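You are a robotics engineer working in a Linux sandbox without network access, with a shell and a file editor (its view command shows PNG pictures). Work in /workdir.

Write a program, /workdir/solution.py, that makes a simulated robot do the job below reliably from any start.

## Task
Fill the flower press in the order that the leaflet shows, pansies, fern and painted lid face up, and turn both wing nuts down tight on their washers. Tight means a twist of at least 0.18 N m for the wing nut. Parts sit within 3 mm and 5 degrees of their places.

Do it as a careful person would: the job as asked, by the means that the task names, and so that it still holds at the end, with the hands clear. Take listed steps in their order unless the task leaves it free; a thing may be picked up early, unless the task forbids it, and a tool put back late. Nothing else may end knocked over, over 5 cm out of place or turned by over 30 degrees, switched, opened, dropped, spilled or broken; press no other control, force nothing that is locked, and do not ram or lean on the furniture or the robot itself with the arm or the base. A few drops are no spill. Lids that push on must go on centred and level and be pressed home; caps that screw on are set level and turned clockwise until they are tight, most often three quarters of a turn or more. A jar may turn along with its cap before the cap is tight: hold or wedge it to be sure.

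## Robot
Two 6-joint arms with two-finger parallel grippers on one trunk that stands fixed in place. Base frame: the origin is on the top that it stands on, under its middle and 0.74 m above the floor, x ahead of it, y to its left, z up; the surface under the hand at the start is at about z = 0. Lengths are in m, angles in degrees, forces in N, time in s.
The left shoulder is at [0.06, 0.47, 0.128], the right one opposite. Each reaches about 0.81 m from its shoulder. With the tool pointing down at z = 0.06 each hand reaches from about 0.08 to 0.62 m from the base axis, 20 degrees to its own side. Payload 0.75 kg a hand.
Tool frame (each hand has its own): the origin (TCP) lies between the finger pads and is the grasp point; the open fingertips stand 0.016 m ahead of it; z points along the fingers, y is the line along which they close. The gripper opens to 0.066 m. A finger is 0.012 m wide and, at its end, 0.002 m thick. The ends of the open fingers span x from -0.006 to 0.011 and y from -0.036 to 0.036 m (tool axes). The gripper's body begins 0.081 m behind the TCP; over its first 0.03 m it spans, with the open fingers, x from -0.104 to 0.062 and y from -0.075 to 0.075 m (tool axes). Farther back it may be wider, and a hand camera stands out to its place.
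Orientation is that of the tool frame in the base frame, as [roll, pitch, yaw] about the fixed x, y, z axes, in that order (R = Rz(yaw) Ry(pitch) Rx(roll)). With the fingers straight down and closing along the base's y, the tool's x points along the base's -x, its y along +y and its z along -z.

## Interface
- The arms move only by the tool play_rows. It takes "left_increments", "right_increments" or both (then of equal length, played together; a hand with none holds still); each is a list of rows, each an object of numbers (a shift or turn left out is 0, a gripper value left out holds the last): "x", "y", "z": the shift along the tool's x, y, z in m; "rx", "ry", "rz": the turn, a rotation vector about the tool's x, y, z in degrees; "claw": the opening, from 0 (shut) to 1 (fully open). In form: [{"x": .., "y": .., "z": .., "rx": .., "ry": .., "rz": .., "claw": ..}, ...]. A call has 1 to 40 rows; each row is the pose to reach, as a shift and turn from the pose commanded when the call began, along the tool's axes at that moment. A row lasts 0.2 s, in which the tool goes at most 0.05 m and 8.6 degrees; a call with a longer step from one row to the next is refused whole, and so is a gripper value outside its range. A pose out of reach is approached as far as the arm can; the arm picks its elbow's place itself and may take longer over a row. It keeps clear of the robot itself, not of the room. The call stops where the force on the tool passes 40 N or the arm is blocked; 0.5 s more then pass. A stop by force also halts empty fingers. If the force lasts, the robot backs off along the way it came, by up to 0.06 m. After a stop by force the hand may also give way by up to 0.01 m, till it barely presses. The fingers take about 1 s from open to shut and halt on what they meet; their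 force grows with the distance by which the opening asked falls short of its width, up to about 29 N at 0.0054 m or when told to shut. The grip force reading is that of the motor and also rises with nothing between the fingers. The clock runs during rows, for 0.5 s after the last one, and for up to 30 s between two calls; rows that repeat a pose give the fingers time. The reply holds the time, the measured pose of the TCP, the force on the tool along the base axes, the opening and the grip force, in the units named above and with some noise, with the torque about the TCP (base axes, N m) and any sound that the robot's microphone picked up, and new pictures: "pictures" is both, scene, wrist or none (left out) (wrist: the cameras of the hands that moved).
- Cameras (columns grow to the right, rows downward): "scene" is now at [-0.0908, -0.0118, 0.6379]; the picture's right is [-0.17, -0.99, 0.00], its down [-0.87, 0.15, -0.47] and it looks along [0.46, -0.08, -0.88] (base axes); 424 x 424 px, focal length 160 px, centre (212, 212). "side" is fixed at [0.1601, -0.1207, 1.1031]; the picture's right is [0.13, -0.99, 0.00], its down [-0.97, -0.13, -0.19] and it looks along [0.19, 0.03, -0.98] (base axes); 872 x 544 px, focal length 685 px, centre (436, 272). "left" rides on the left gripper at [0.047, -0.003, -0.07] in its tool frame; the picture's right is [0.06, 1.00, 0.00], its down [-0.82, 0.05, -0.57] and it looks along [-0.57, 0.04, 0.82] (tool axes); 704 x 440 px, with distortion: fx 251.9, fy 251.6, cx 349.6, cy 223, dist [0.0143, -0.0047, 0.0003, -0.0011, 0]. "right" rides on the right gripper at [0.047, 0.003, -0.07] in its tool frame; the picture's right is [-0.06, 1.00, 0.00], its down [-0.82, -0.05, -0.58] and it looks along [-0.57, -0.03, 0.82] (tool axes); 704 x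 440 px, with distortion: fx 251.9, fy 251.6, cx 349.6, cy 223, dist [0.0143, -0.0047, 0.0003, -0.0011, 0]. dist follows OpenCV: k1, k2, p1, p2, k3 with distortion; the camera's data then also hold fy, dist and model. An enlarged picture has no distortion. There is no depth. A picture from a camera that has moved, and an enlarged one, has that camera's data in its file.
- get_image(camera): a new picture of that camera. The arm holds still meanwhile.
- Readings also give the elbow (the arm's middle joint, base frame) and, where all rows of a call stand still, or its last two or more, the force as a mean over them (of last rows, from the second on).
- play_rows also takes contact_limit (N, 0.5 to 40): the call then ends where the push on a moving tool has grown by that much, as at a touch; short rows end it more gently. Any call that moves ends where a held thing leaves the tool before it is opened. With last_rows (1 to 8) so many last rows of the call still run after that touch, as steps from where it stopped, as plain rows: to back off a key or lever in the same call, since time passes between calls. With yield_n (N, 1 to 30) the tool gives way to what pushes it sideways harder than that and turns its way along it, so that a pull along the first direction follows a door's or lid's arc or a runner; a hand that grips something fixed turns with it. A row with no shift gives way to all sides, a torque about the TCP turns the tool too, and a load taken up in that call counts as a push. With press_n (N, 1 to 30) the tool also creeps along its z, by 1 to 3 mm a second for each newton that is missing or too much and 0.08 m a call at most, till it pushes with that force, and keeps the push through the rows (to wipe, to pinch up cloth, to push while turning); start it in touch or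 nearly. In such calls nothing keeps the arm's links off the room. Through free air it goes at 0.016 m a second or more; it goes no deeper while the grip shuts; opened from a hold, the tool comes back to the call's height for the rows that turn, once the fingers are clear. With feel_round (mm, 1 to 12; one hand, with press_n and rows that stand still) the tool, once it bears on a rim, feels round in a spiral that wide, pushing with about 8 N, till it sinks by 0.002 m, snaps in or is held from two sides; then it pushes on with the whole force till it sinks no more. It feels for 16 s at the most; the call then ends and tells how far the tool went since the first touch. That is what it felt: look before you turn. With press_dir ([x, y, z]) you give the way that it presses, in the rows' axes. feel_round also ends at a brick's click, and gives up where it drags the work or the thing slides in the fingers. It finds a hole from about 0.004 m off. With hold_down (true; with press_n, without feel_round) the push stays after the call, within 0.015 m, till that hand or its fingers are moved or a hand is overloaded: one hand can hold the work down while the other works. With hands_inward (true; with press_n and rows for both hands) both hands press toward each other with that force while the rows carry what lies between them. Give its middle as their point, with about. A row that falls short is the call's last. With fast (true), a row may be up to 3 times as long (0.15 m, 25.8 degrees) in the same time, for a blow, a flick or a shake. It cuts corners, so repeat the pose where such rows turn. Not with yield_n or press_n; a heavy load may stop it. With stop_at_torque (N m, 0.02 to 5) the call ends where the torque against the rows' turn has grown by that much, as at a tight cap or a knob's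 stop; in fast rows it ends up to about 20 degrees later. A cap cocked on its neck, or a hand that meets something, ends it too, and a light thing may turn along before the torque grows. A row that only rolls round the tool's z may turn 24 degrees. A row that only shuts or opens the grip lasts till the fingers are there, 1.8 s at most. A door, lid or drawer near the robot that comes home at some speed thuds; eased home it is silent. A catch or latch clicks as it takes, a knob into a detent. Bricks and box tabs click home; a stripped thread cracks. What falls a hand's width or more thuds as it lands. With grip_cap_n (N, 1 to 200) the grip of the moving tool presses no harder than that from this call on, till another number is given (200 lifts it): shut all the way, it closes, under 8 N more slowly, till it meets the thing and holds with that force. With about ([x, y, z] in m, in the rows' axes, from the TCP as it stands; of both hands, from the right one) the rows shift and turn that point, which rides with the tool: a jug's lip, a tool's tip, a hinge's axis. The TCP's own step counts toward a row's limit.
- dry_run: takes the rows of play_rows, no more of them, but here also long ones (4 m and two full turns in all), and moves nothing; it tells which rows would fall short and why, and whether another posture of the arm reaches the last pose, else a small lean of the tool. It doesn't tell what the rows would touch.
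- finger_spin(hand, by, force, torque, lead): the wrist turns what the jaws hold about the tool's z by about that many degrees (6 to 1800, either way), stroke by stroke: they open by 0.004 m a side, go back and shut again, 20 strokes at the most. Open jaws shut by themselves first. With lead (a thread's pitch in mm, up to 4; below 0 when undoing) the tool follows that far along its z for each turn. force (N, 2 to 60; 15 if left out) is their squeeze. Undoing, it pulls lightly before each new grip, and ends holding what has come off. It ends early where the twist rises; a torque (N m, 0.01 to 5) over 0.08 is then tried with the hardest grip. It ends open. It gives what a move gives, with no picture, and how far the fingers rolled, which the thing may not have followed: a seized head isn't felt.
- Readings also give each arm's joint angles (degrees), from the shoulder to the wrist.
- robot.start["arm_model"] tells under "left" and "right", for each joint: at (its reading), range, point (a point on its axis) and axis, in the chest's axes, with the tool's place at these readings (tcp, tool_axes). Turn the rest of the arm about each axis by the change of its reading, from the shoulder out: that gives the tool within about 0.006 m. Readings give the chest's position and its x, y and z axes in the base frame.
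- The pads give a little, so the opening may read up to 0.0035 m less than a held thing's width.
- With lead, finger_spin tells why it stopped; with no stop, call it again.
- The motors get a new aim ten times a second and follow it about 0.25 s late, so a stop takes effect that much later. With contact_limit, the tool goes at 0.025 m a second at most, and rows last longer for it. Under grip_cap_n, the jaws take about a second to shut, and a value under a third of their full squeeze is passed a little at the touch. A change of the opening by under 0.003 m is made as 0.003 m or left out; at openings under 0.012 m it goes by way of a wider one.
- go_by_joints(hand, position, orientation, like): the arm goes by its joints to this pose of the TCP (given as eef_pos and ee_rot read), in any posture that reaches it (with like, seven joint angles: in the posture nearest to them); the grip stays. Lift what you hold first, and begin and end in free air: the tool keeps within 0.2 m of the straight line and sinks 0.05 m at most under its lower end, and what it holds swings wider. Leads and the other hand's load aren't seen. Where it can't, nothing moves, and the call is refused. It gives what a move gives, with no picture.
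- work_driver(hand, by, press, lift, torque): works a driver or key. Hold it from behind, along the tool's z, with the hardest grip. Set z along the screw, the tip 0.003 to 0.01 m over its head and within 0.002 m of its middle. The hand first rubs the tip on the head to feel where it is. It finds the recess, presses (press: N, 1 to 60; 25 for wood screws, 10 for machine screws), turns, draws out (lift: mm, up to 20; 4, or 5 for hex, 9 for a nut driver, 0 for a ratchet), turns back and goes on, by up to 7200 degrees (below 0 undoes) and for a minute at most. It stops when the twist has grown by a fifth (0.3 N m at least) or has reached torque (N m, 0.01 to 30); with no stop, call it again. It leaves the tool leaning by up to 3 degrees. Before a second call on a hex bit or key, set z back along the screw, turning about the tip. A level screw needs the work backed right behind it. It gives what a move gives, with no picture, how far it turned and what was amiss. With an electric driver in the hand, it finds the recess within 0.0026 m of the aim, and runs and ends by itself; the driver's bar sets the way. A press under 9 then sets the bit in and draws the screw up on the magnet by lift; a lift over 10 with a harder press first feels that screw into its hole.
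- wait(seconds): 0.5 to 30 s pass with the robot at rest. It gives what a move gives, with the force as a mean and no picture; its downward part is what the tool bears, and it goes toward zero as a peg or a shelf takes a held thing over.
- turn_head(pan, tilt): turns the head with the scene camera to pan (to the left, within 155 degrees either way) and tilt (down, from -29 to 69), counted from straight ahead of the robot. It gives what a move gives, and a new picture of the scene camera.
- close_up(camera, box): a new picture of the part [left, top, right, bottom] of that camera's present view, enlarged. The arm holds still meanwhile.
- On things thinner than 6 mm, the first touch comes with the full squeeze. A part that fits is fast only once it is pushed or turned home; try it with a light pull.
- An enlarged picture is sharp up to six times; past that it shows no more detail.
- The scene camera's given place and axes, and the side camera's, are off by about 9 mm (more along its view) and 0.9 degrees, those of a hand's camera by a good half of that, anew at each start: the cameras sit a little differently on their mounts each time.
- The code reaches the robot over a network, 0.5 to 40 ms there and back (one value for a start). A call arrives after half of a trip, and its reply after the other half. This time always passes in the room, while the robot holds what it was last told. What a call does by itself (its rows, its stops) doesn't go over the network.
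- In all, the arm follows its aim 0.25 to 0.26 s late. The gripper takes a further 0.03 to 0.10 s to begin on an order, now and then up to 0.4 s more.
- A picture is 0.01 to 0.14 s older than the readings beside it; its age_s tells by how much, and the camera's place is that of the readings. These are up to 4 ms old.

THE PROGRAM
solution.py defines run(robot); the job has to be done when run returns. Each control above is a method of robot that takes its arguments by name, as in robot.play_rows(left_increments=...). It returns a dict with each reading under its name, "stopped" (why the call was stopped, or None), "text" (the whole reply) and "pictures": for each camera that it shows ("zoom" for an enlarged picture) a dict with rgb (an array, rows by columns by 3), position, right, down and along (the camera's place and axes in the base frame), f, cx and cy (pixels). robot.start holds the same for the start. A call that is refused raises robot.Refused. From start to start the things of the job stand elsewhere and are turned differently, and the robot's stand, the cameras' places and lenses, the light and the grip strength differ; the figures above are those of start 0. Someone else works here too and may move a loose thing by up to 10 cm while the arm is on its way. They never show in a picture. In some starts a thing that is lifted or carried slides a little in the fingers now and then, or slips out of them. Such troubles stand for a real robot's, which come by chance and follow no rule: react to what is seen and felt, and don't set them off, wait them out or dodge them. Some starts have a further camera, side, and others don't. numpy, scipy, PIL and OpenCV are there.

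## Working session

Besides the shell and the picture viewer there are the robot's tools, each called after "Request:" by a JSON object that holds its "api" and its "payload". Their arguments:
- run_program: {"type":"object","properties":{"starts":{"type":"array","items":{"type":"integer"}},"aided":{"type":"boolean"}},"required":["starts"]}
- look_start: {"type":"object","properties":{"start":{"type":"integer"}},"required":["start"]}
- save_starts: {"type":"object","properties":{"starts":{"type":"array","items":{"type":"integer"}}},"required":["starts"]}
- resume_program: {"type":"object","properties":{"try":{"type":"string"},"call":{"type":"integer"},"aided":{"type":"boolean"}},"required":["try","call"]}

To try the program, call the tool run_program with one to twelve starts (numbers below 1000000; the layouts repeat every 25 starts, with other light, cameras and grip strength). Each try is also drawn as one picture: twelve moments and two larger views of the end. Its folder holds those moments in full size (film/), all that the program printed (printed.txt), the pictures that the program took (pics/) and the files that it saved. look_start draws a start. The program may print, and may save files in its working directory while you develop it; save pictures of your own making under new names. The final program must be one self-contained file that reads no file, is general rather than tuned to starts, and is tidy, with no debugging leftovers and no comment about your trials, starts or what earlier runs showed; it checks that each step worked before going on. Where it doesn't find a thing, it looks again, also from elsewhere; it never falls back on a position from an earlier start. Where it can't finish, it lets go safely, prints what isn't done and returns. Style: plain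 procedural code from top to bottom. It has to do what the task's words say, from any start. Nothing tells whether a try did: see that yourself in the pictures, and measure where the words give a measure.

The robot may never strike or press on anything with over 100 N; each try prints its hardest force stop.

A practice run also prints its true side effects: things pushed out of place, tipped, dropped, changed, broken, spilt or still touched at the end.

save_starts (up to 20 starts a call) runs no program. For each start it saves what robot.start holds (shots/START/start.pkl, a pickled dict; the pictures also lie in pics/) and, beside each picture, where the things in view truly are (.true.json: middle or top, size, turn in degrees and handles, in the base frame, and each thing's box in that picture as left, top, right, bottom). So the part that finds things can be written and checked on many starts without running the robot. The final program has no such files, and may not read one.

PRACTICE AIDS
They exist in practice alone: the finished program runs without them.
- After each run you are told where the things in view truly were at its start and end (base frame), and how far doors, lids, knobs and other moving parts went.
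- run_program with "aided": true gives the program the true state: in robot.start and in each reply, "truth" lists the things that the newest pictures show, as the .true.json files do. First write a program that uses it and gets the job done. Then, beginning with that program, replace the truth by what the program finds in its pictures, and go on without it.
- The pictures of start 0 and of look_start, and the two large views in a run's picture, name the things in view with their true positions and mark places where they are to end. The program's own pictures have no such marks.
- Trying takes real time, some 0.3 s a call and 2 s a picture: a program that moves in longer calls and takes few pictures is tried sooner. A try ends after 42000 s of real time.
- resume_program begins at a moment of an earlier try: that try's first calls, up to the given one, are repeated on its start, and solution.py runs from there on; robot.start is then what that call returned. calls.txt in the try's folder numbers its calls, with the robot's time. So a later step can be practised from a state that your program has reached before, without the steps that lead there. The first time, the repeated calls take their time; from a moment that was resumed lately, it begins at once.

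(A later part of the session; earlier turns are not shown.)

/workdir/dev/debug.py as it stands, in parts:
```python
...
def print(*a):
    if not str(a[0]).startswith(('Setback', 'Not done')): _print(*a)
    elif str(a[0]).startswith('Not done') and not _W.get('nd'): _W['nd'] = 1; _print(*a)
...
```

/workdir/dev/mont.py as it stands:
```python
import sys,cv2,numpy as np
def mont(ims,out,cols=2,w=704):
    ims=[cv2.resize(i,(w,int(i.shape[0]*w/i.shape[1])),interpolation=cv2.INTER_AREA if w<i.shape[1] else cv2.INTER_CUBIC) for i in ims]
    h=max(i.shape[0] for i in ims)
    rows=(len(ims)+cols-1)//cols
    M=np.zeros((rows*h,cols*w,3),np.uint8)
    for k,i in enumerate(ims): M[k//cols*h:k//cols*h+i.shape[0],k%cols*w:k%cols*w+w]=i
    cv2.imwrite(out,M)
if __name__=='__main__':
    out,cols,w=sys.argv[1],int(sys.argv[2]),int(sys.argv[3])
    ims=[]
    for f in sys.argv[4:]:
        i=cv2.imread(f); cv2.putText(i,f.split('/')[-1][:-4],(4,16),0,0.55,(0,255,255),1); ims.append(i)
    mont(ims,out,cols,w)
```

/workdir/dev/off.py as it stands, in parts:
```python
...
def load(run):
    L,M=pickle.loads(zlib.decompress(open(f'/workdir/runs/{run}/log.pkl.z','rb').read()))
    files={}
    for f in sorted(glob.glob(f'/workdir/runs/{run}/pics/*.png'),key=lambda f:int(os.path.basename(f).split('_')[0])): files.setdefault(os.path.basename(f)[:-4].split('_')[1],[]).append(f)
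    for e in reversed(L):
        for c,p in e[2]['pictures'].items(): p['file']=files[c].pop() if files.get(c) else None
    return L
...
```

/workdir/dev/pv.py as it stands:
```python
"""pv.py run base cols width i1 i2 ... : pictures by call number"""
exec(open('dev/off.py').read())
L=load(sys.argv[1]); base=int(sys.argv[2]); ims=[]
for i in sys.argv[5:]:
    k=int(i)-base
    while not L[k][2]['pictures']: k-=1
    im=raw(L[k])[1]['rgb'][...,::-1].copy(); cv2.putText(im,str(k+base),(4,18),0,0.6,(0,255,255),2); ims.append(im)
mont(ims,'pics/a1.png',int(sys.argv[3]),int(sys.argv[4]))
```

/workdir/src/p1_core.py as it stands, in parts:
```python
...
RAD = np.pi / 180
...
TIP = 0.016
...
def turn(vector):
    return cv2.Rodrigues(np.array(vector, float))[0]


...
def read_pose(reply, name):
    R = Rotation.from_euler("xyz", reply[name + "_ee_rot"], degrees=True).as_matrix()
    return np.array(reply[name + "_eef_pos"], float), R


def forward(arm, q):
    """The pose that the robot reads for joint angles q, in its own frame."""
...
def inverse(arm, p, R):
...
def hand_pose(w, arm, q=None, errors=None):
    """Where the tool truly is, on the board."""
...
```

View /workdir/pics/a1.png

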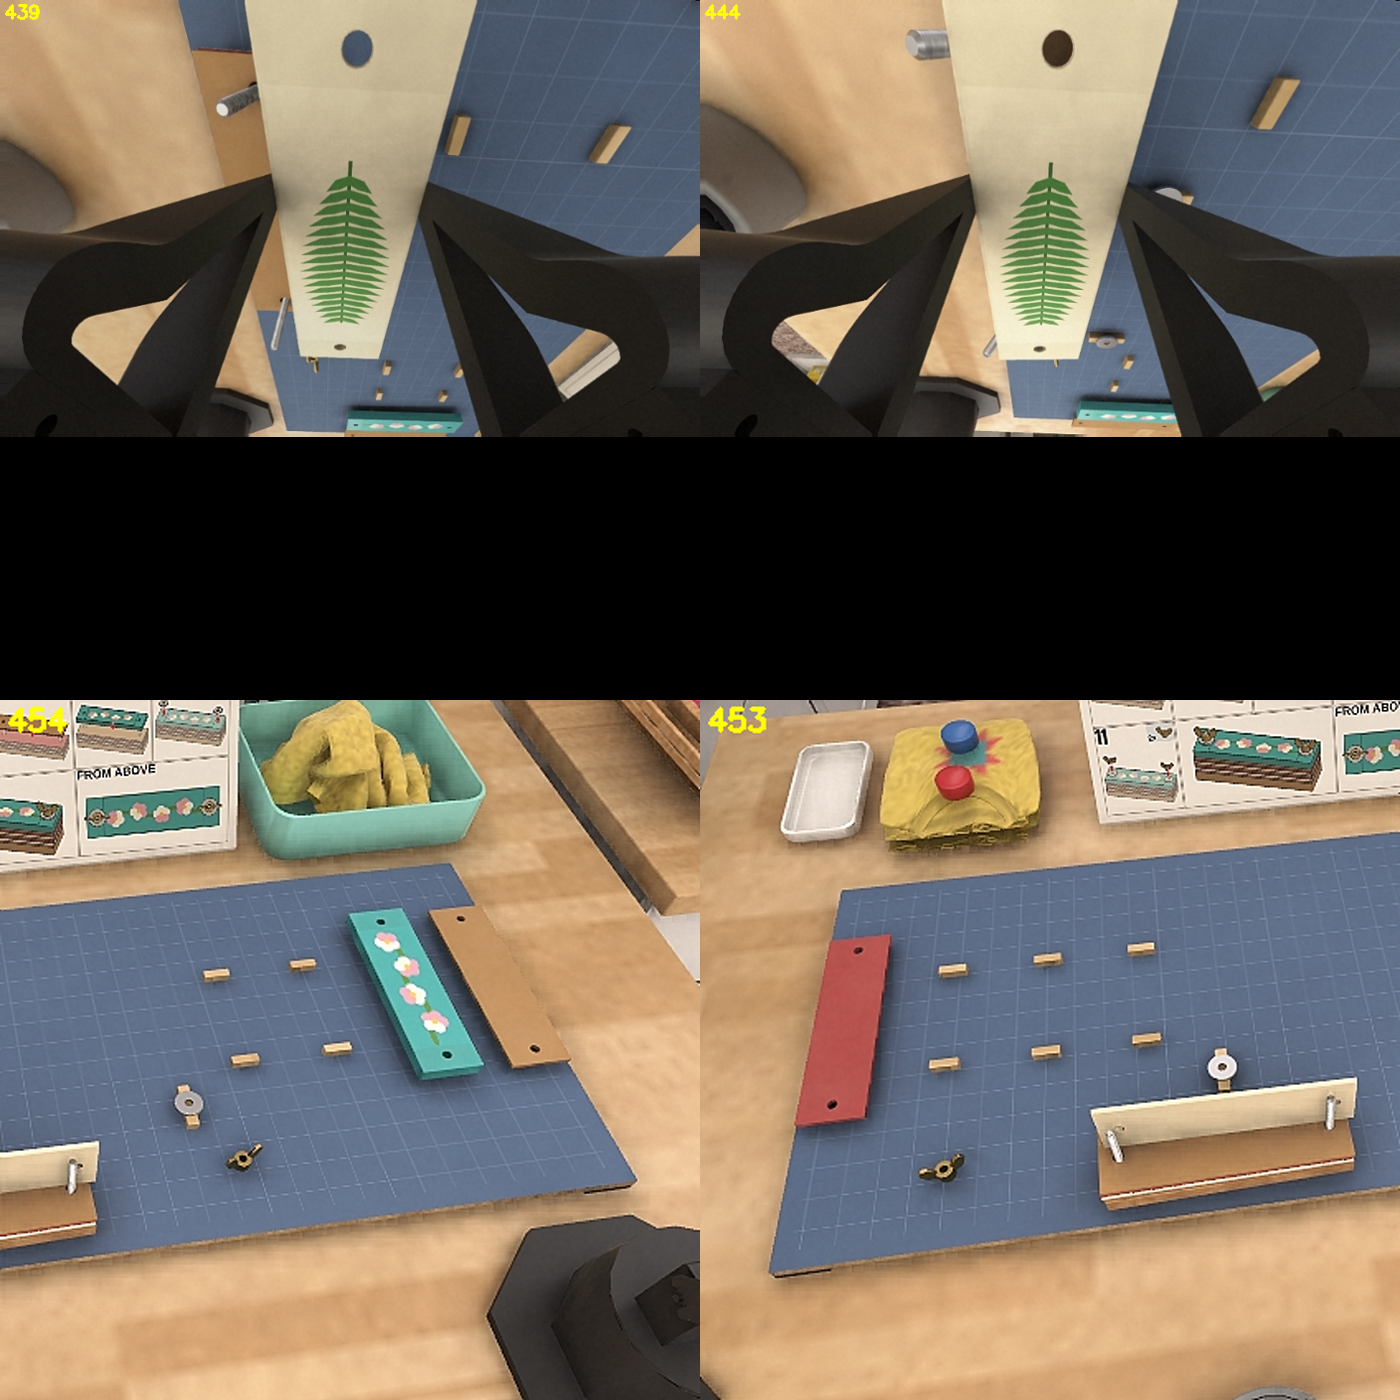

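```bash
cd /workdir; ls runs/028_start3/pics | grep png | tail -32 | tr '\n' ' '; ls runs/028_start3/pics | grep -c png; cat > dev/t26.py <<'EOF'
exec(open('dev/off.py').read())
L=load('028_start3')
print(sum(len(e[2]['pictures']) for e in L))
for i in range(425,456):
    e=L[i]; r=e[2]
    print(i,e[0],e[3][:3],r.get('time_s'),r.get('left_eef_pos'),[(c,p['file'],np.round(p['position'],3).tolist()) for c,p in r['pictures'].items()])
for i in (439,444):
    f=L[i][2]['pictures']['left']['file']; print(open(f[:-4]+'.json').read()[:400])
    print([ (t['name'],t.get('centre'),t.get('yaw'),t.get('tilt')) for t in L[i][2]['truth'] if 'fern' in t['name'] or 'base' in t['name']])
EOF
python3 dev/t26.py
```

```text
418_right.png 422_zoom.png 423_zoom.png 427_left.png 433_left.png 443_left.png 454_left.png 460_left.png 466_zoom.png 467_zoom.png 472_left.png 477_left.png 485_left.png 491_left.png 500_zoom.png 501_zoom.png 506_zoom.png 507_zoom.png 512_zoom.png 513_zoom.png 519_zoom.png 520_zoom.png 525_zoom.png 526_zoom.png 531_zoom.png 532_zoom.png 537_zoom.png 538_zoom.png 543_zoom.png 544_zoom.png 550_zoom.png 551_zoom.png 106
106
425 wait ['look', 'see', 'look_closer'] 786.3 [0.4284, 0.1465, 0.1184] []
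426 get_image ['hand_picture', 'look', 'see'] None None [('left', '/workdir/runs/028_start3/pics/472_left.png', [0.474, 0.153, 0.188])]
427 play_rows ['play', 'drive', 'step_joints'] 788.1 [0.4264, 0.1463, 0.1212] []
428 play_rows ['play', 'set_fingers', 'take'] 789.3 [0.4266, 0.1459, 0.1218] []
429 play_rows ['play', 'drive', 'step_joints'] 791.8 [0.4259, 0.1464, 0.0473] []
430 wait ['look', 'see', 'look_closer'] 792.8 [0.4257, 0.1465, 0.047] []
431 get_image ['hand_picture', 'look', 'see'] None None [('left', '/workdir/runs/028_start3/pics/477_left.png', [0.472, 0.153, 0.116])]
432 play_rows ['play', 'drive', 'step_joints'] 794.7 [0.4268, 0.1464, 0.0409] []
433 play_rows ['play', 'drive', 'step_joints'] 796.1 [0.4265, 0.1463, 0.0358] []
434 play_rows ['play', 'set_fingers', 'take'] 798.0 [0.4264, 0.1465, 0.0334] []
435 play_rows ['play', 'drive', 'step_joints'] 800.1 [0.4269, 0.1459, 0.1178] []
436 play_rows ['play', 'drive', 'step_joints'] 804.5 [0.2747, 0.0562, 0.1206] []
437 play_rows ['play', 'drive', 'step_joints'] 806.2 [0.2731, 0.0551, 0.1107] []
438 wait ['look', 'see', 'bring_over'] 807.2 [0.2731, 0.0553, 0.1101] []
439 get_image ['hand_picture', 'look', 'see'] None None [('left', '/workdir/runs/028_start3/pics/485_left.png', [0.27, 0.105, 0.178])]
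440 play_rows ['play', 'drive', 'step_joints'] 809.6 [0.2284, 0.0362, 0.105] []
441 play_rows ['play', 'drive', 'step_joints'] 810.9 [0.2275, 0.0358, 0.1052] []
442 play_rows ['play', 'drive', 'step_joints'] 813.3 [0.2267, 0.0354, 0.0937] []
443 wait ['look', 'see', 'thread_on'] 814.3 [0.2266, 0.0356, 0.0932] []
444 get_image ['hand_picture', 'look', 'see'] None None [('left', '/workdir/runs/028_start3/pics/491_left.png', [0.225, 0.089, 0.158])]
445 play_rows ['play', 'drive', 'step_joints'] 817.0 [0.2301, 0.0352, 0.0639] []
446 play_rows ['play', 'set_fingers', 'let_go'] 818.1 [0.2299, 0.0351, 0.0639] []
447 go_by_joints ['fix_command', 'free_hands', 'do_job'] 818.9 [0.2299, 0.0351, 0.0639] []
448 play_rows ['play', 'set_fingers', 'let_go'] 820.2 [0.2297, 0.0351, 0.0638] []
449 play_rows ['play', 'drive', 'step_joints'] 821.9 [0.2292, 0.0333, 0.1282] []
450 go_by_joints ['fix_command', 'free_hands', 'do_job'] 822.7 [0.2301, 0.0327, 0.1283] []
451 play_rows ['play', 'drive', 'park'] 826.6 [0.2408, 0.469, 0.3229] []
452 go_by_joints ['fix_command', 'park', 'get_bearings'] 827.3 [0.2407, 0.4697, 0.3233] []
453 close_up ['head_picture', 'survey', 'next_step'] None None [('zoom', '/workdir/runs/028_start3/pics/500_zoom.png', [-0.082, -0.011, 0.647])]
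454 close_up ['head_picture', 'survey', 'next_step'] None None [('zoom', '/workdir/runs/028_start3/pics/501_zoom.png', [-0.082, -0.011, 0.647])]
455 play_rows ['play', 'set_fingers', 'let_go'] 834.9 [0.2408, 0.47, 0.3247] []
{"position": [0.2701, 0.1047, 0.1775], "right": [0.9973, 0.0714, -0.0176], "down": [0.0674, -0.7908, 0.6082], "along": [0.0295, -0.6078, -0.7935], "f": 251.9, "cx": 349.6, "cy": 223.0, "fy": 251.6, "dist": [0.0143, -0.0047, 0.0003, -0.0011, 0], "model": "radial", "age_s": 0.09}
[('flower press base', [0.232, 0.008, 0.05], 90.0, 0), ('fern blotter', [0.278, 0.028, 0.097], -89.0, 3)]
{"position": [0.225, 0.089, 0.1576], "right": [0.9973, 0.0645, -0.0346], "down": [0.0714, -0.7556, 0.6512], "along": [0.0159, -0.6518, -0.7582], "f": 251.9, "cx": 349.6, "cy": 223.0, "fy": 251.6, "dist": [0.0143, -0.0047, 0.0003, -0.0011, 0], "model": "radial", "age_s": 0.083}
[('flower press base', [0.214, 0.008, 0.057], 90.0, 25), ('fern blotter', [0.232, 0.008, 0.083], -90.0, 3)]
```

```bash
cd /workdir; grep -n "SETBACK\|MARK\|SOUND" runs/028_start1/dbg.txt | cut -d: -f2- | cut -c1-150; echo; awk -F'[][]' '$2<=260' runs/028_start1/dbg.txt | grep -v "MARK\|SETBACK\|STOPPED" | cut -c1-200 | head -70
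```

```text
[46] SETBACK the fingers shut to 16 mm, not on the nut
[94] SETBACK the right arm was stopped: stopped in row 5 (right hand): the held thing left the tool; the commanded pose is now the measured one
[140] SETBACK the left arm was stopped: stopped in row 5 (left hand): the held thing left the tool; the commanded pose is now the measured one
[174] MARK next: put on layer 1 (card) t=332 cpu=47
[220] SETBACK the left arm was stopped: stopped in row 4 (left hand): the held thing left the tool; the commanded pose is now the measured one
[256] MARK next: put on layer 1 (card) t=486 cpu=71
[296] MARK next: put on layer 2 (pansies) t=554 cpu=80
[348] MARK next: put on layer 3 (felt) t=631 cpu=88
[413] MARK next: put on layer 4 (card) t=728 cpu=97
[454] MARK next: put on layer 5 (fern) t=792 cpu=106
[497] MARK next: put on layer 6 (felt) t=865 cpu=117
[531] MARK next: put on layer 7 (card) t=925 cpu=127
[569] MARK next: put on layer 8 (lid) t=986 cpu=136
[609] MARK next: put on the left washer t=1050 cpu=146
[649] MARK next: put on the right washer t=1115 cpu=154
[689] SETBACK the washer is not seen between the fingers
[702] SETBACK the washer is not seen in its place on the press
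[745] SETBACK the hand's camera does not show the washer where it was seen before
[784] SETBACK neither hand can grip the washer where it lies
[824] SETBACK the hand's camera does not show the washer where it was seen before
[867] SETBACK the hand's camera does not show the washer where it was seen before
[906] SETBACK no camera shows the washer
[942] SETBACK no camera shows the washer

[34] press ['0.96'] [102.9  22.8  13. ] 145.6 | [96. 26. 50.] y-35 t0
[34] nuts [('0.91', array([-130. ,   76.8]), 90), ('0.86', array([-140. , -210.5]), 90)]
[38] closer nut 0.91 [-139.6 -206.6   19.8] tilt 90 roll 1 | [-140. -206.   20.] y-39 t90
[43] closer nut 0.88 [-139.3 -206.6   19.9] tilt 90 roll -7 | [-140. -206.   20.] y-39 t90
[46] gripped r p[-146.7 -211.5   29.3] yaw-130.1 z[11.6 14. ] gap15.6 gf0.1 F[-0.6  0.3  0.3] T[0.06, 0.02, -0.02]
[56] press ['0.96'] [102.9  22.8  13. ] 145.6 | [96. 26. 50.] y-35 t0
[56] nuts [('0.88', array([-130.2,   74.6]), 90), ('0.88', array([-139.1, -200.9]), 90)]
[61] closer nut 0.90 [-138.1 -196.9   19.8] tilt 90 roll -21 | [-138. -197.   20.] y-103 t90
[66] closer nut 0.89 [-138.1 -196.9   19.7] tilt 91 roll -19 | [-138. -197.   20.] y-103 t90
[74] levelled r p[-137.9 -196.8   37.6] yaw167.6 z[17.5 -3.7] gap19.9 gf0.1 F[-1.8 -1.3 15. ] T[-0.26, 0.13, -0.18]
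[78] closer nut 0.87 [-138.3 -197.2   19.8] tilt 90 roll -8 | [-138. -197.   20.] y-102 t90
[85] gripped r p[-149.3 -196.9   29.1] yaw168.5 z[18.2 -3.6] gap33.8 gf15.8 F[-2.5 -2.3  9.8] T[-0.17, 0.01, -0.09]
[88] first 0.86
[88] hold 0.86 moved 2.0 [16.7 -0.7 15.8] z [-54.2   3.9] at [-128.  -201.7   50.9] tilt [-56.8   7.8] | [-138. -200.   51.] y-99 t90
[104] press ['0.96'] [102.9  22.8  13. ] 145.6 | [96. 26. 50.] y-35 t0
[104] nuts [('0.89', array([-130.3,   74.5]), 90), ('0.74', array([-129.9, -145. ]), 0)]
[108] closer nut 0.91 [-128.9   77.2   19.8] tilt 90 roll 17 | [-129.   77.   20.] y86 t90
[113] closer nut 0.93 [-128.9   77.2   19.8] tilt 90 roll 15 | [-129.   77.   20.] y86 t90
[120] levelled l p[-127.6   78.1   37.9] yaw-3.5 z[-17.5   0.9] gap19.9 gf0.1 F[ 3.8 -3.3  9. ] T[0.24, 0.07, -0.07]
[124] closer nut 0.92 [-129.1   76.7   19.8] tilt 90 roll 17 | [-130.   77.   20.] y87 t90
[128] levelled l p[-128.3   77.3   37.8] yaw-3.5 z[-17.9   1.3] gap19.9 gf0.1 F[-0.4  1.6  4.3] T[0.14, -0.02, -0.01]
[132] closer nut 0.90 [-128.9   80.7   19.8] tilt 90 roll -19 | [-129.   81.   20.] y87 t90
[135] gripped l p[-116.9   80.5   29.4] yaw-2.3 z[-17.9   0.6] gap33.8 gf16.3 F[ 6.7 -9.8 12.4] T[0.47, 0.11, -0.1]
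[138] first 0.82
[138] hold 0.82 moved 0.6 [17.9 -0.  15.8] z [-54.5   0.8] at [-139.    81.3   49.4] tilt [57.3 -1.5] | [-130.   81.   49.] y89 t91
[149] press ['0.96'] [102.9  22.8  13. ] 145.6 | [96. 26. 50.] y-35 t0
[149] nuts [('0.89', array([-155.6,  122. ]), 115), ('0.76', array([-130. , -144.9]), 0)]
[154] closer nut 0.82 [-154.6  124.2   18.9] tilt 116 roll 5 | [-155.  124.   19.] y-115 t118
[159] closer nut 0.86 [-154.4  124.2   18.9] tilt 116 roll 5 | [-155.  124.   19.] y-115 t118
[163] gripped l p[-163.   129.1   29.4] yaw155.1 z[16.  -7.8] gap35.0 gf12.8 F[1.8 0.1 8. ] T[0.33, -0.07, -0.01]
[166] first 0.92
[166] hold 0.92 moved 1.3 [16.6  0.3 11.2] z [-56.7   0.3] at [-146.2  120.4   56.8] tilt [-46.6  21.5] | [-154.  124.   52.] y-117 t119
[171] down l p[-142.9  297.9   34.4] yaw-179.6 z[-11.8   0.4] gap35.0 gf13.0 F[-0.8 -1.   4.7] T[0.2, 0.1, -0.09]
[180] press ['0.96'] [102.9  22.8  13. ] 145.6 | [96. 26. 50.] y-35 t0
[180] nuts [('0.88', array([-140.4,  300.4]), 90), ('0.74', array([-130. , -144.7]), 0)]
[185] closer nut 0.91 [-139.5  300.7   19.8] tilt 90 roll 18 | [-140.  301.   20.] y-91 t90
[191] closer nut 0.91 [-139.4  300.7   19.8] tilt 90 roll 16 | [-140.  301.   20.] y-91 t90
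[196] levelled l p[-138.2  300.1   37.5] yaw178.4 z[17.8 -0.6] gap19.9 gf0.1 F[ 0.8 -1.2  9.6] T[0.24, 0.12, 0.09]
[200] closer nut 0.91 [-139.4  301.8   19.8] tilt 90 roll 19 | [-140.  302.   20.] y-91 t90
[204] levelled l p[-138.2  300.3   37.8] yaw178.9 z[17.6  0. ] gap19.9 gf0.1 F[ 0.2 -1.4  7.2] T[0.18, 0.09, 0.08]
[208] closer nut 0.82 [-139.6  297.5   19.8] tilt 90 roll -21 | [-140.  298.   20.] y-91 t90
[211] gripped l p[-149.7  297.8   29.3] yaw179.9 z[18.4 -0.1] gap33.8 gf15.8 F[ 0.1 -1.5  8.9] T[0.14, 0.06, 0.04]
[214] first 0.87
[214] hold 0.87 moved 0.4 [16.4  0.1 15.4] z [-54.4   0.4] at [-128.7  297.2   52.7] tilt [-57.3  -0.6] | [-139.  297.   53.] y-90 t90
[230] press ['0.96'] [102.9  22.8  13. ] 145.6 | [96. 26. 50.] y-35 t0
[230] nuts [('0.82', array([-117.9,  252.6]), 0), ('0.75', array([-129.9, -145. ]), 0)]
[234] closer base 0.98 [96.5 25.7 21.2] tilt 0 roll 0 | [96. 26. 50.] y-35 t0
[240] closer base 0.99 [96.4 25.9 21.2] tilt 0 roll 0 | [96. 26. 50.] y-35 t0
[248] gripped r p[72.5 41.5 29.3] yaw145.4 z[-0.4 -0.2] gap53.6 gf22.0 F[5.4 6.1 8.5] T[0.01, 0.12, -0.03]
[253] down r p[-145.8  101.9   30.2] yaw90.1 z[-0.4 -0.4] gap53.6 gf22.8 F[ -4.5 -13.7   5.4] T[0.16, -0.09, 0.02]
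[260] press ['0.95'] [-146.9   70.8   13. ] 90.2 | [-146.   74.   50.] y-90 t0
[260] located card [('0.96', array([ 19.3, 154.1])), ('0.95', array([ 22.1, 324.6])), ('0.79', array([  19.1, -411.6]))]
```

```bash
cd /workdir; cat > dev/t27.py <<'EOF'
exec(open('dev/off.py').read())
for run in sys.argv[1:]:
    L=load(run); print(run)
    for i,e in enumerate(L):
        if e[2].get('stopped') and 'left the tool' in e[2]['stopped']:
            n='left' if 'left hand' in e[2]['stopped'] else 'right'
            j=i
            while not (L[j][3][1:3]==['set_fingers','take'] ): j-=1
            for k in range(j,i+1):
                r=L[k][2]
                if 'time_s' in r: print('  ',k,L[k][3][3:7] if L[k][3][1]=='drive' else L[k][3][:3],'t%.1f'%(r['time_s']-L[j][2]['time_s']),'z%.0f'%(r[n+'_eef_pos'][2]*1000),r[n+'_ee_rot'],'gap%.1f gf%.1f'%(r[n+'_finger_gap']*1000,r[n+'_grip_force']),len(L[k][1].get(n+'_increments',[])),(r['stopped'] or '')[:18])
            print()
EOF
python3 dev/t27.py 028_start1 028_start2 028_start3 028_start9 | cut -c1-170
```

```text
028_start1
   46 ['play', 'set_fingers', 'take'] t0.0 z28 [179.2, -17.6, 52.8] gap15.6 gf0.1 3 stopped in row 2 (

   85 ['play', 'set_fingers', 'take'] t0.0 z30 [178.5, -19.2, -8.6] gap33.8 gf15.8 3 
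   86 ['rise', 'shift_part', 'ready_a_nut', 'move_press'] t1.1 z60 [178.3, -19.0, -8.9] gap33.8 gf16.1 3 
   87 ['look', 'see', 'shift_part'] t2.1 z61 [178.3, -19.0, -8.9] gap33.8 gf16.4 0 
   89 ['rise', 'lift_clear', 'travel', 'set_down'] t3.9 z118 [178.3, -19.0, -9.1] gap33.8 gf15.9 5 
   90 ['move', 'travel', 'set_down', 'set_aside'] t8.5 z126 [-146.9, -4.2, -121.8] gap33.8 gf15.9 20 
   91 ['move', 'travel', 'set_down', 'set_aside'] t13.0 z128 [-176.8, 50.5, 143.9] gap33.8 gf16.3 20 
   92 ['move', 'travel', 'set_down', 'set_aside'] t13.7 z128 [-176.9, 50.5, 143.9] gap33.8 gf16.4 1 
   93 ['move', 'settle', 'set_down', 'set_aside'] t16.2 z51 [-177.3, 50.6, 144.0] gap33.8 gf16.0 10 
   94 ['move', 'lower', 'set_down', 'set_aside'] t18.2 z40 [-177.1, 50.5, 144.2] gap12.3 gf13.9 5 stopped in row 5 (

   135 ['play', 'set_fingers', 'take'] t0.0 z28 [178.2, -18.0, -179.5] gap33.8 gf16.3 3 
   136 ['rise', 'shift_part', 'ready_a_nut', 'move_press'] t1.3 z57 [177.9, -18.0, -179.4] gap33.8 gf15.7 4 
   137 ['look', 'see', 'shift_part'] t2.4 z58 [177.9, -18.0, -179.4] gap33.8 gf15.6 0 
   139 ['rise', 'lift_clear', 'travel', 'set_down'] t4.2 z117 [178.0, -17.8, -179.5] gap33.8 gf16.1 5 
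   140 ['move', 'travel', 'set_down', 'set_aside'] t6.8 z124 [170.8, -2.7, -171.1] gap0.0 gf25.5 19 stopped in row 5 (

   211 ['play', 'set_fingers', 'take'] t0.0 z30 [179.8, -19.1, 2.4] gap33.8 gf15.8 3 
   212 ['rise', 'shift_part', 'ready_a_nut', 'move_press'] t1.4 z62 [179.7, -19.2, 2.8] gap33.8 gf16.5 4 
   213 ['look', 'see', 'shift_part'] t2.4 z62 [179.7, -19.2, 2.8] gap33.8 gf16.1 0 
   215 ['rise', 'lift_clear', 'travel', 'set_down'] t4.2 z121 [179.7, -19.1, 3.0] gap33.8 gf15.7 5 
   216 ['move', 'travel', 'set_down', 'set_aside'] t8.7 z127 [148.7, -5.7, 113.1] gap33.8 gf16.2 20 
   217 ['move', 'travel', 'set_down', 'set_aside'] t13.2 z126 [-177.9, 50.8, -136.4] gap33.8 gf16.2 20 
   218 ['move', 'travel', 'set_down', 'set_aside'] t14.3 z126 [-177.4, 50.8, -135.9] gap33.8 gf16.5 3 
   219 ['move', 'settle', 'set_down', 'set_aside'] t16.8 z50 [-176.7, 50.5, -135.9] gap33.8 gf16.0 10 
   220 ['move', 'lower', 'set_down', 'set_aside'] t18.5 z37 [-176.8, 50.6, -135.9] gap12.7 gf10.0 5 stopped in row 4 (

028_start2
   48 ['play', 'set_fingers', 'take'] t0.0 z34 [-179.8, 25.0, 118.3] gap34.0 gf12.4 3 
   49 ['rise', 'shift_part', 'ready_a_nut', 'move_press'] t1.4 z55 [-179.8, 23.9, 118.0] gap34.0 gf12.1 4 
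   50 ['look', 'see', 'shift_part'] t2.4 z57 [-179.8, 24.1, 118.0] gap34.0 gf12.5 0 
   52 ['rise', 'lift_clear', 'travel', 'set_down'] t4.7 z118 [-179.8, 23.5, 118.0] gap34.0 gf12.7 5 
   53 ['move', 'travel', 'set_down', 'set_aside'] t11.2 z130 [177.7, -42.6, -19.1] gap34.0 gf12.8 30 
   54 ['move', 'settle', 'set_down', 'set_aside'] t13.9 z46 [178.9, -42.2, -19.7] gap34.0 gf12.6 11 
   55 ['move', 'settle', 'set_down', 'set_aside'] t15.4 z44 [179.2, -41.9, -19.8] gap34.0 gf12.9 5 
   56 ['move', 'lower', 'set_down', 'set_aside'] t17.7 z34 [178.9, -41.9, -19.7] gap12.4 gf15.9 5 stopped in row 5 (

   99 ['play', 'set_fingers', 'take'] t0.0 z33 [-178.9, -21.6, 156.2] gap34.0 gf12.3 3 
   100 ['rise', 'shift_part', 'ready_a_nut', 'move_press'] t1.7 z55 [-178.5, -21.9, 156.5] gap10.5 gf0.2 4 stopped in row 4 (

028_start3
   102 ['play', 'set_fingers', 'take'] t0.0 z28 [-178.9, -16.0, 101.6] gap34.1 gf12.4 3 
   103 ['rise', 'shift_part', 'ready_a_nut', 'move_press'] t2.0 z58 [-178.5, -16.2, 101.3] gap4.8 gf0.0 4 stopped in row 4 (

   156 ['play', 'set_fingers', 'take'] t0.0 z28 [-178.6, -15.9, 115.7] gap34.1 gf12.6 3 
   157 ['rise', 'shift_part', 'ready_a_nut', 'move_press'] t1.8 z56 [-178.4, -16.2, 115.7] gap5.0 gf0.1 4 stopped in row 4 (

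   434 ['play', 'set_fingers', 'take'] t0.0 z33 [177.7, -0.1, 0.6] gap53.3 gf12.4 3 
   435 ['rise', 'lift_clear', 'travel', 'bring_over'] t2.1 z118 [177.9, -0.1, 0.3] gap53.3 gf12.3 8 
   436 ['move', 'travel', 'bring_over', 'thread_on'] t6.5 z121 [-179.3, 2.6, 90.3] gap53.3 gf12.3 19 
   437 ['move', 'bring_over', 'thread_on', 'add_layer'] t8.2 z111 [-179.2, 2.4, 90.7] gap53.3 gf12.8 6 
   438 ['look', 'see', 'bring_over'] t9.2 z110 [-179.2, 2.4, 90.7] gap53.3 gf12.5 0 
   440 ['move', 'settle', 'bring_over', 'thread_on'] t11.6 z105 [-178.6, 5.2, 90.5] gap53.3 gf12.1 8 
   441 ['settle', 'bring_over', 'thread_on', 'add_layer'] t12.9 z105 [-178.4, 5.3, 90.5] gap53.3 gf12.3 4 
   442 ['move', 'lower', 'slide_down', 'thread_on'] t15.3 z94 [-178.4, 5.6, 90.4] gap53.3 gf12.2 9 
   443 ['look', 'see', 'thread_on'] t16.3 z93 [-178.4, 5.6, 90.4] gap53.3 gf12.3 0 
   445 ['move', 'lower', 'slide_down', 'thread_on'] t19.0 z64 [-179.0, 5.8, 90.4] gap35.5 gf1.8 9 stopped in row 8 (

028_start9
   48 ['play', 'set_fingers', 'take'] t0.0 z34 [178.8, 26.7, -149.9] gap33.9 gf16.4 3 
   49 ['rise', 'shift_part', 'ready_a_nut', 'move_press'] t1.2 z63 [178.5, 27.3, -149.7] gap33.9 gf15.7 3 
   50 ['look', 'see', 'shift_part'] t2.2 z64 [178.4, 27.3, -149.7] gap33.9 gf15.8 0 
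   52 ['rise', 'lift_clear', 'travel', 'set_down'] t4.0 z125 [178.1, 28.1, -148.9] gap33.9 gf15.4 5 
   53 ['move', 'travel', 'set_down', 'set_aside'] t9.1 z115 [-179.7, -39.6, -60.4] gap33.9 gf16.0 23 
   54 ['move', 'settle', 'set_down', 'set_aside'] t11.7 z36 [-179.8, -39.3, -60.7] gap33.9 gf15.3 10 
   55 ['move', 'settle', 'set_down', 'set_aside'] t13.2 z37 [-179.9, -39.7, -60.9] gap33.9 gf15.6 5 
   56 ['move', 'lower', 'set_down', 'set_aside'] t15.3 z28 [-179.7, -39.6, -61.3] gap12.9 gf1.0 7 stopped in row 7 (

   298 ['play', 'set_fingers', 'take'] t0.0 z35 [-179.8, -3.0, -177.1] gap53.4 gf12.2 3 
   299 ['rise', 'lift_clear', 'travel', 'bring_over'] t2.6 z116 [-179.3, -3.0, -177.5] gap24.9 gf0.1 7 stopped in row 7 (
```

```bash
cd /workdir; awk -F'[][]' '$2>=610 && $2<=790' runs/028_start1/dbg.txt | cut -c1-220; python3 dev/pv.py 028_start1 0 2 700 636 643 681 689 702 708
```

```text
[614] press ['0.93'] [-145.5   73.5   13. ] 90.0 | [-146.   73.   50.] y-90 t0
[614] located washer [('0.86', array([-70.6, -98. ])), ('0.84', array([-70.6,  92.8]))]
[618] closer washer 0.89 [-69.9  95.1  22.5] tilt 0 roll 0 | [-70.  95.  23.] y90 t0
[623] closer washer 0.91 [-69.9  95.   22.5] tilt 0 roll 0 | [-70.  95.  23.] y90 t0
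[629] gripped l p[-66.9  95.   31. ] yaw-0.2 z[-0.1  0.8] gap23.4 gf9.5 F[ 0.9 -1.5  3.1] T[-0.04, 0.08, 0.02]
[634] first 0.91
[634] hold 0.91 moved 2.7 [ 2.1  0.  11.3] z [-0.   0.5] at [-145.4  123.8   97.6] tilt [ 0.  -0.1] | [-146.  125.  101.] y0 t1
[634] body 0.92 [-146.5   73.6   13. ] 89.9 | [-146.   73.   50.] y-90 t0
[634] studs 0.82 [-146.    73.5   13. ] 89.6
[637] over l p[-145.3  151.5  102.7] yaw-90.9 z[ 0.3 -0.1] gap23.4 gf9.6 F[ 1.5 -4.   2.1] T[-0.05, -0.13, 0.0] [-145.2  153.6   91.3] -90.3
[639] slid l p[-145.5  151.1   90.2] yaw-90.8 z[ 0.3 -0.3] gap23.4 gf9.4 F[ 0.9 -3.1  4.7] T[0.22, 0.05, -0.02] [-145.4  153.2   78.9] -90.3
[641] first 0.92
[641] hold 0.92 moved 1.7 [2.9 0.  9.8] z [-0.   0.5] at [-145.3  154.2   79.8] tilt [0.1 0.2] | [-146.  154.   82.] y-1 t1
[643] slid l p[-144.6  150.    85.3] yaw-91.0 z[ 0.4 -0.4] gap23.4 gf9.8 F[ 1.1 -3.4 16.4] T[0.34, 0.13, -0.01] [-144.5  152.9   75.4] -90.4
[648] seated washer 0.97 0.88 [ 0.4 -0.  -0.3] [0. 0.] | [-145.  153.   71.] y1 t0
[649] MARK next: put on the right washer t=1115 cpu=154
[654] press ['0.92'] [-146.    73.5   13. ] 89.6 | [-146.   73.   50.] y-90 t0
[654] located washer [('0.85', array([-70.7, -98. ]))]
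[658] closer washer 0.89 [-69.9 -95.1  22.5] tilt 0 roll 0 | [-70. -95.  23.] y90 t0
[663] closer washer 0.91 [-70.  -95.   22.5] tilt 0 roll 0 | [-70. -95.  23.] y90 t0
[672] gripped r p[-66.2 -94.8  32.9] yaw-0.2 z[-0.1  0.2] gap23.4 gf9.9 F[2.2 2.5 6.7] T[-0.15, 0.28, -0.04]
[677] first 0.86
[677] hold 0.86 moved 1.1 [ 2.8 -0.2 13.4] z [-0. -0.] at [-145.9   24.9   92.6] tilt [ 0.1 -0. ] | [-146.   24.   95.] y179 t1
[677] body 0.88 [-146.8   73.5   13. ] 89.9 | [-146.   73.   50.] y-90 t0
[677] studs 0.90 [-146.3   73.6   13. ] 90.2
[685] over r p[-145.4   -1.9  106.1] yaw89.6 z[0.  0.6] gap23.4 gf10.3 F[-3.2 -5.6  1.3] T[-0.31, 0.02, 0.04] [-145.2   -4.5   92.6] 90.2
[687] slid r p[-145.8   -0.7   92.3] yaw89.9 z[0.2 1. ] gap23.0 gf9.8 F[ 0. -1.  6.] T[-0.18, 0.14, -0.01] [-145.6   -3.2   78.8] 90.5
[689] first 0.18
[689] SETBACK the washer is not seen between the fingers
[699] press ['0.92'] [-146.3   73.6   13. ] 90.2 | [-146.   73.   50.] y-90 t0
[702] seated washer 0.11 0.19 [-0.1  0.1  0. ] [0. 0.] | [-148.    8.   80.] y105 t90
[702] SETBACK the washer is not seen in its place on the press
[711] press ['0.92'] [-146.3   73.6   13. ] 90.2 | [-146.   73.   50.] y-90 t0
[741] located washer [('0.73', array([-189.4,   15.9])), ('0.68', array([-180.2,   54.7])), ('0.62', array([-189.4,   94.8]))]
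[745] SETBACK the hand's camera does not show the washer where it was seen before
[754] press ['0.92'] [-146.3   73.6   13. ] 90.2 | [-146.   73.   50.] y-90 t0
[784] located washer [('0.70', array([-179.2,   55.1])), ('0.62', array([-189.4,   94.7])), ('0.61', array([-188.9,   15.2]))]
[784] SETBACK neither hand can grip the washer where it lies
[790] press ['0.92'] [-146.3   73.6   13. ] 90.2 | [-146.   73.   50.] y-90 t0
```

View /workdir/pics/a1.png

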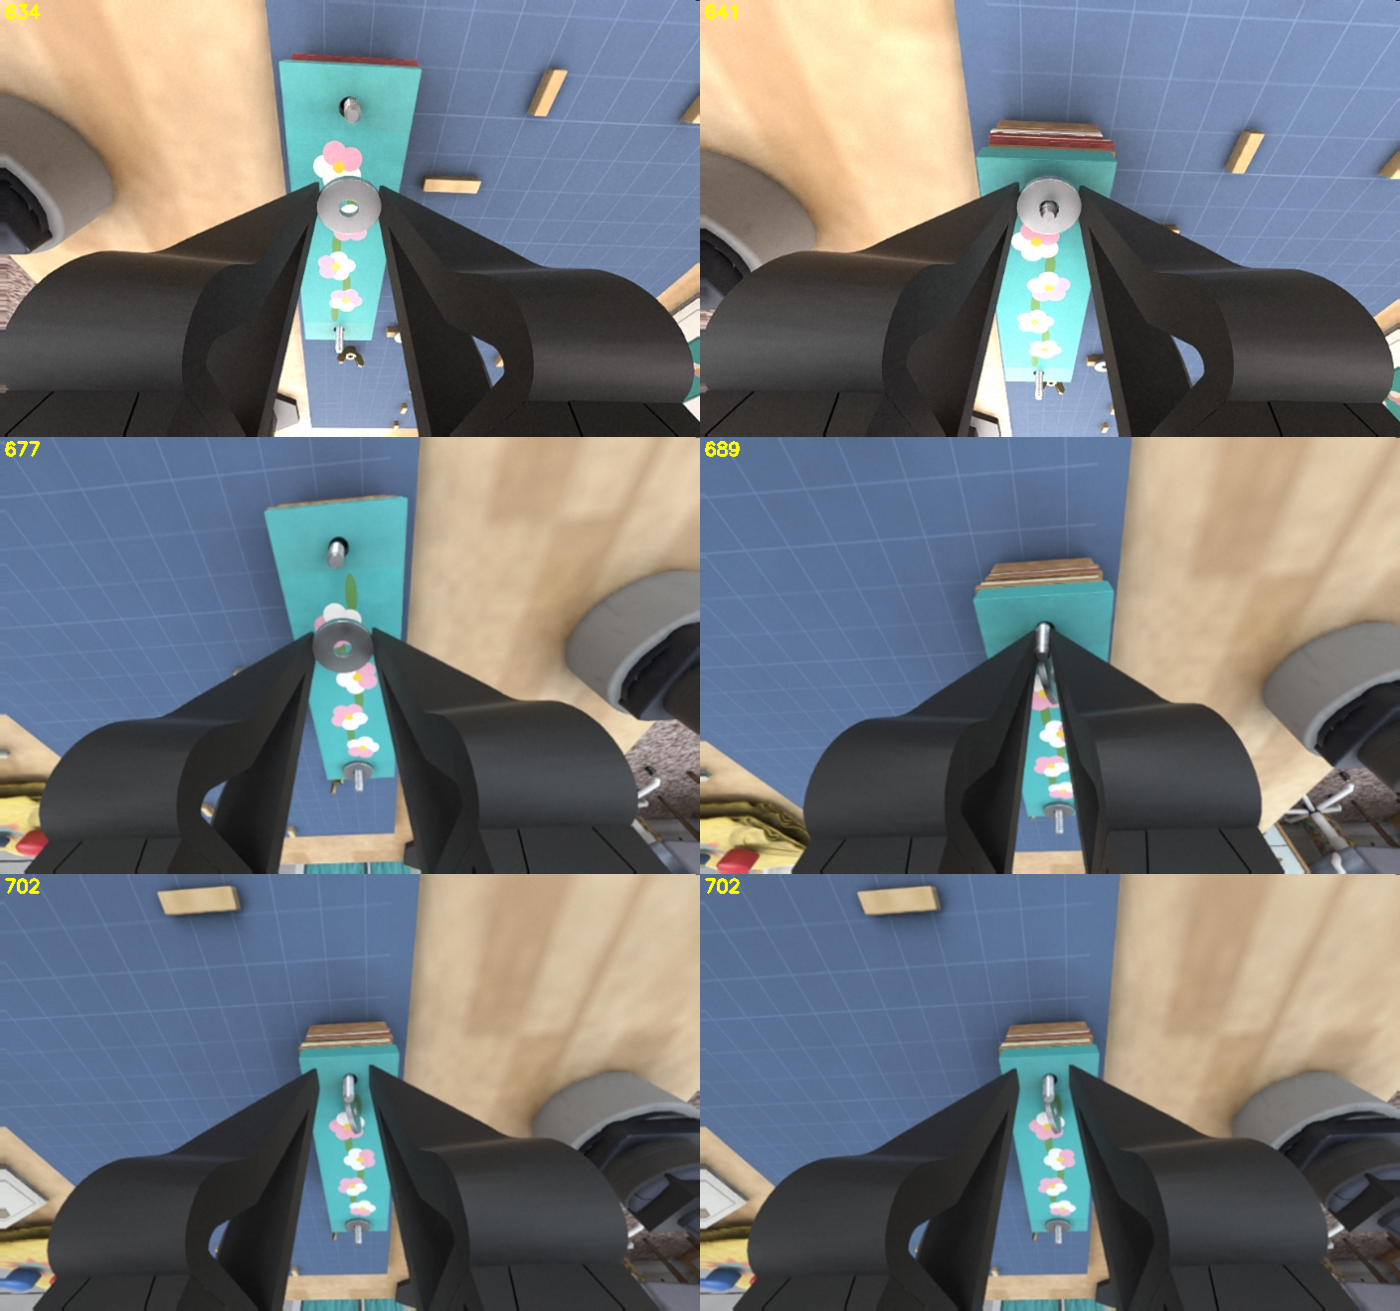

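```bash
cd /workdir; cat > dev/t28.py <<'EOF'
exec(open('dev/off.py').read())
np.set_printoptions(precision=2,suppress=True,linewidth=200)
run=sys.argv[1]; L=load(run); a,b=int(sys.argv[2]),int(sys.argv[3]); base=int(sys.argv[5]) if len(sys.argv)>5 else 0
w=copy.deepcopy(L[a-base][4]); arm=[x for x in w['arms'] if x['name']==sys.argv[4]][0]; n=arm['name']
print('lag',arm['lag']/RAD)
for i in range(a-base,b-base+1):
    e=L[i]; r=e[2]
    rows=e[1].get(n+'_increments')
    if rows:
        p0,R0=forward(arm,arm['aim']); x=rows[-1]
        arm['aim']=inverse(arm,p0+R0@[x.get(k,0) for k in 'xyz'],R0@turn(np.array([x.get(k,0) for k in ('rx','ry','rz')])*RAD))
    if 'time_s' in r:
        q0=arm['q']; arm['q']=inverse(arm,*read_pose(r,n)); p,R=hand_pose(w,arm)
        print(i+base,e[3][2:5] if rows else e[3][:1],len(rows or []),'tip',(p+TIP*R[:,2])*1000,'z',R[:2,2]/RAD,'dq',(arm['q']-q0)/RAD,'aim-q',(arm['aim']-arm['q'])/RAD)
EOF
python3 dev/t28.py 028_start1 677 688 right;  awk -F'[][]' '$2>=505 && $2<=560' runs/028_start0/dbg.txt | cut -c1-220
```

```text
lag [[-0.03 -2.34 -0.58 -0.06 -0.05 -0.11]
 [ 0.13 -0.32  0.04  0.14  0.21 -0.03]]
678 ['step_joints', 'move', 'settle'] 7 tip [-146.63   -4.24   89.51] z [-0.11 -0.26] dq [-1.6  -5.09  7.78 -0.08 -2.4  -2.05] aim-q [-0.05 -2.42  0.14 -0.09 -0.38 -0.18]
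679 ['step_joints', 'settle', 'bring_over'] 4 tip [-145.93   -4.52   90.21] z [-0.11 -0.16] dq [-0.13 -0.1  -0.    0.04  0.01 -0.14] aim-q [ 0.08 -2.32  0.14 -0.19 -0.39 -0.04]
680 ['step_joints', 'settle', 'bring_over'] 4 tip [-146.03   -4.52   90.21] z [-0.12 -0.16] dq [ 0.01 -0.01  0.01  0.   -0.    0.11] aim-q [ 0.06 -2.31  0.13  0.28 -0.45 -0.32]
681 ['step_joints', 'settle', 'bring_over'] 4 tip [-146.22   -4.26   90.12] z [-0.11  0.04] dq [-0.   -0.09  0.15  0.09 -0.24 -0.43] aim-q [ 0.07 -2.23 -0.02  0.22 -0.29  0.04]
682 ['step_joints', 'settle', 'bring_over'] 4 tip [-146.32   -4.46   90.22] z [-0.11  0.04] dq [ 0.   -0.05  0.05  0.   -0.    0.  ] aim-q [ 0.07 -2.18 -0.07  0.24 -0.48  0.19]
683 ['step_joints', 'settle', 'bring_over'] 4 tip [-146.59   -3.49   91.26] z [-0.04  0.64] dq [-0.   -0.31  0.25  0.19 -0.52  0.23] aim-q [ 0.07 -1.86 -0.32  0.06 -0.08  0.05]
684 ['step_joints', 'move', 'settle'] 5 tip [-145.74   -4.93   90.53] z [0.18 0.15] dq [ 0.02  0.11 -0.02 -0.43  0.26  0.06] aim-q [ 0.21  0.05 -0.92 -0.05  0.37  0.15]
685 ['step_joints', 'settle', 'bring_over'] 4 tip [-145.36   -1.7    90.26] z [0.06 0.65] dq [-0.02  0.3  -0.38  0.33 -0.32 -0.03] aim-q [ 0.24 -0.25 -0.54  0.06 -0.21 -0.1 ]
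686 ['step_joints', 'move', 'lower'] 7 tip [-145.38   -0.8    78.38] z [0.26 1.05] dq [ 0.06  0.62  1.51 -0.01 -2.58 -0.13] aim-q [ 0.18  0.1   0.03  0.07 -0.02  0.02]
687 ['nudge', 'lower', 'slide_down'] 4 tip [-145.68   -0.43   76.47] z [0.26 0.95] dq [ 0.08  0.23  0.05 -0.05 -0.19  0.  ] aim-q [ 0.09 -0.    0.16  0.12 -0.13  0.02]
688 ['look'] 0 tip [-145.83   -0.94   72.94] z [0.07 0.54] dq [-0.01  0.45  0.06 -0.   -0.06 -0.01] aim-q [ 0.1  -0.45  0.1   0.12 -0.07  0.03]
[506] closer washer 0.88 [-69.9  95.   22.5] tilt 0 roll 0 | [-69.9  95.1  23. ] y90 t0
[511] closer washer 0.92 [-69.9  94.9  22.5] tilt 0 roll 0 | [-69.9  95.1  23. ] y90 t0
[514] gripped l p[-68.5  94.9  29.4] yaw-0.2 z[-0.5  0.3] gap23.3 gf10.2 F[  5.4 -10.3  10.2] T[0.28, 0.18, -0.05]
[519] first 0.81
[519] hold 0.81 moved 0.5 [1.1 0.1 8.8] z [0.6 0.5] at [-142.5  185.9   92. ] tilt [ 0.2 -0.3] | [-142.8  186.2   94. ] y-0 t0
[519] body 0.99 [-143.3  137.2   13. ] 89.4 | [-143.8  137.2   50. ] y90 t0
[519] studs 0.84 [-143.6  136.6   13. ] 89.6
[527] over l p[-143.2  216.   101.9] yaw-90.0 z[0.6 1.4] gap23.3 gf10.4 F[-3.7  8.  -0.4] T[0.08, 0.0, -0.04] [-143.   217.4   93.2] -90.3
[528] slid l p[-143.2  216.    86.9] yaw-90.0 z[0.5 1.4] gap20.7 gf10.0 F[ 0.5 -0.5  4.9] T[0.27, 0.13, 0.0] [-142.9  217.3   78.1] -90.2
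[530] first 0.28
[530] SETBACK the washer is not seen between the fingers
[538] down l p[-68.4  94.8  32.8] yaw-0.6 z[-0.7  0.6] gap20.4 gf10.6 F[ 0.5 -4.4  3.8] T[0.32, 0.06, 0.0]
[546] press ['0.93'] [-143.6  136.6   13. ] 89.6 | [-143.8  140.2   50. ] y89 t0
[546] located washer [('0.80', array([-71.1, -98. ])), ('0.78', array([-76.7,  93.3]))]
[550] closer washer 0.88 [-74.8  95.1  22.5] tilt 0 roll 0 | [-74.9  95.1  23. ] y100 t0
[555] closer washer 0.91 [-74.9  95.2  22.5] tilt 0 roll 0 | [-74.9  95.1  23. ] y100 t0
```

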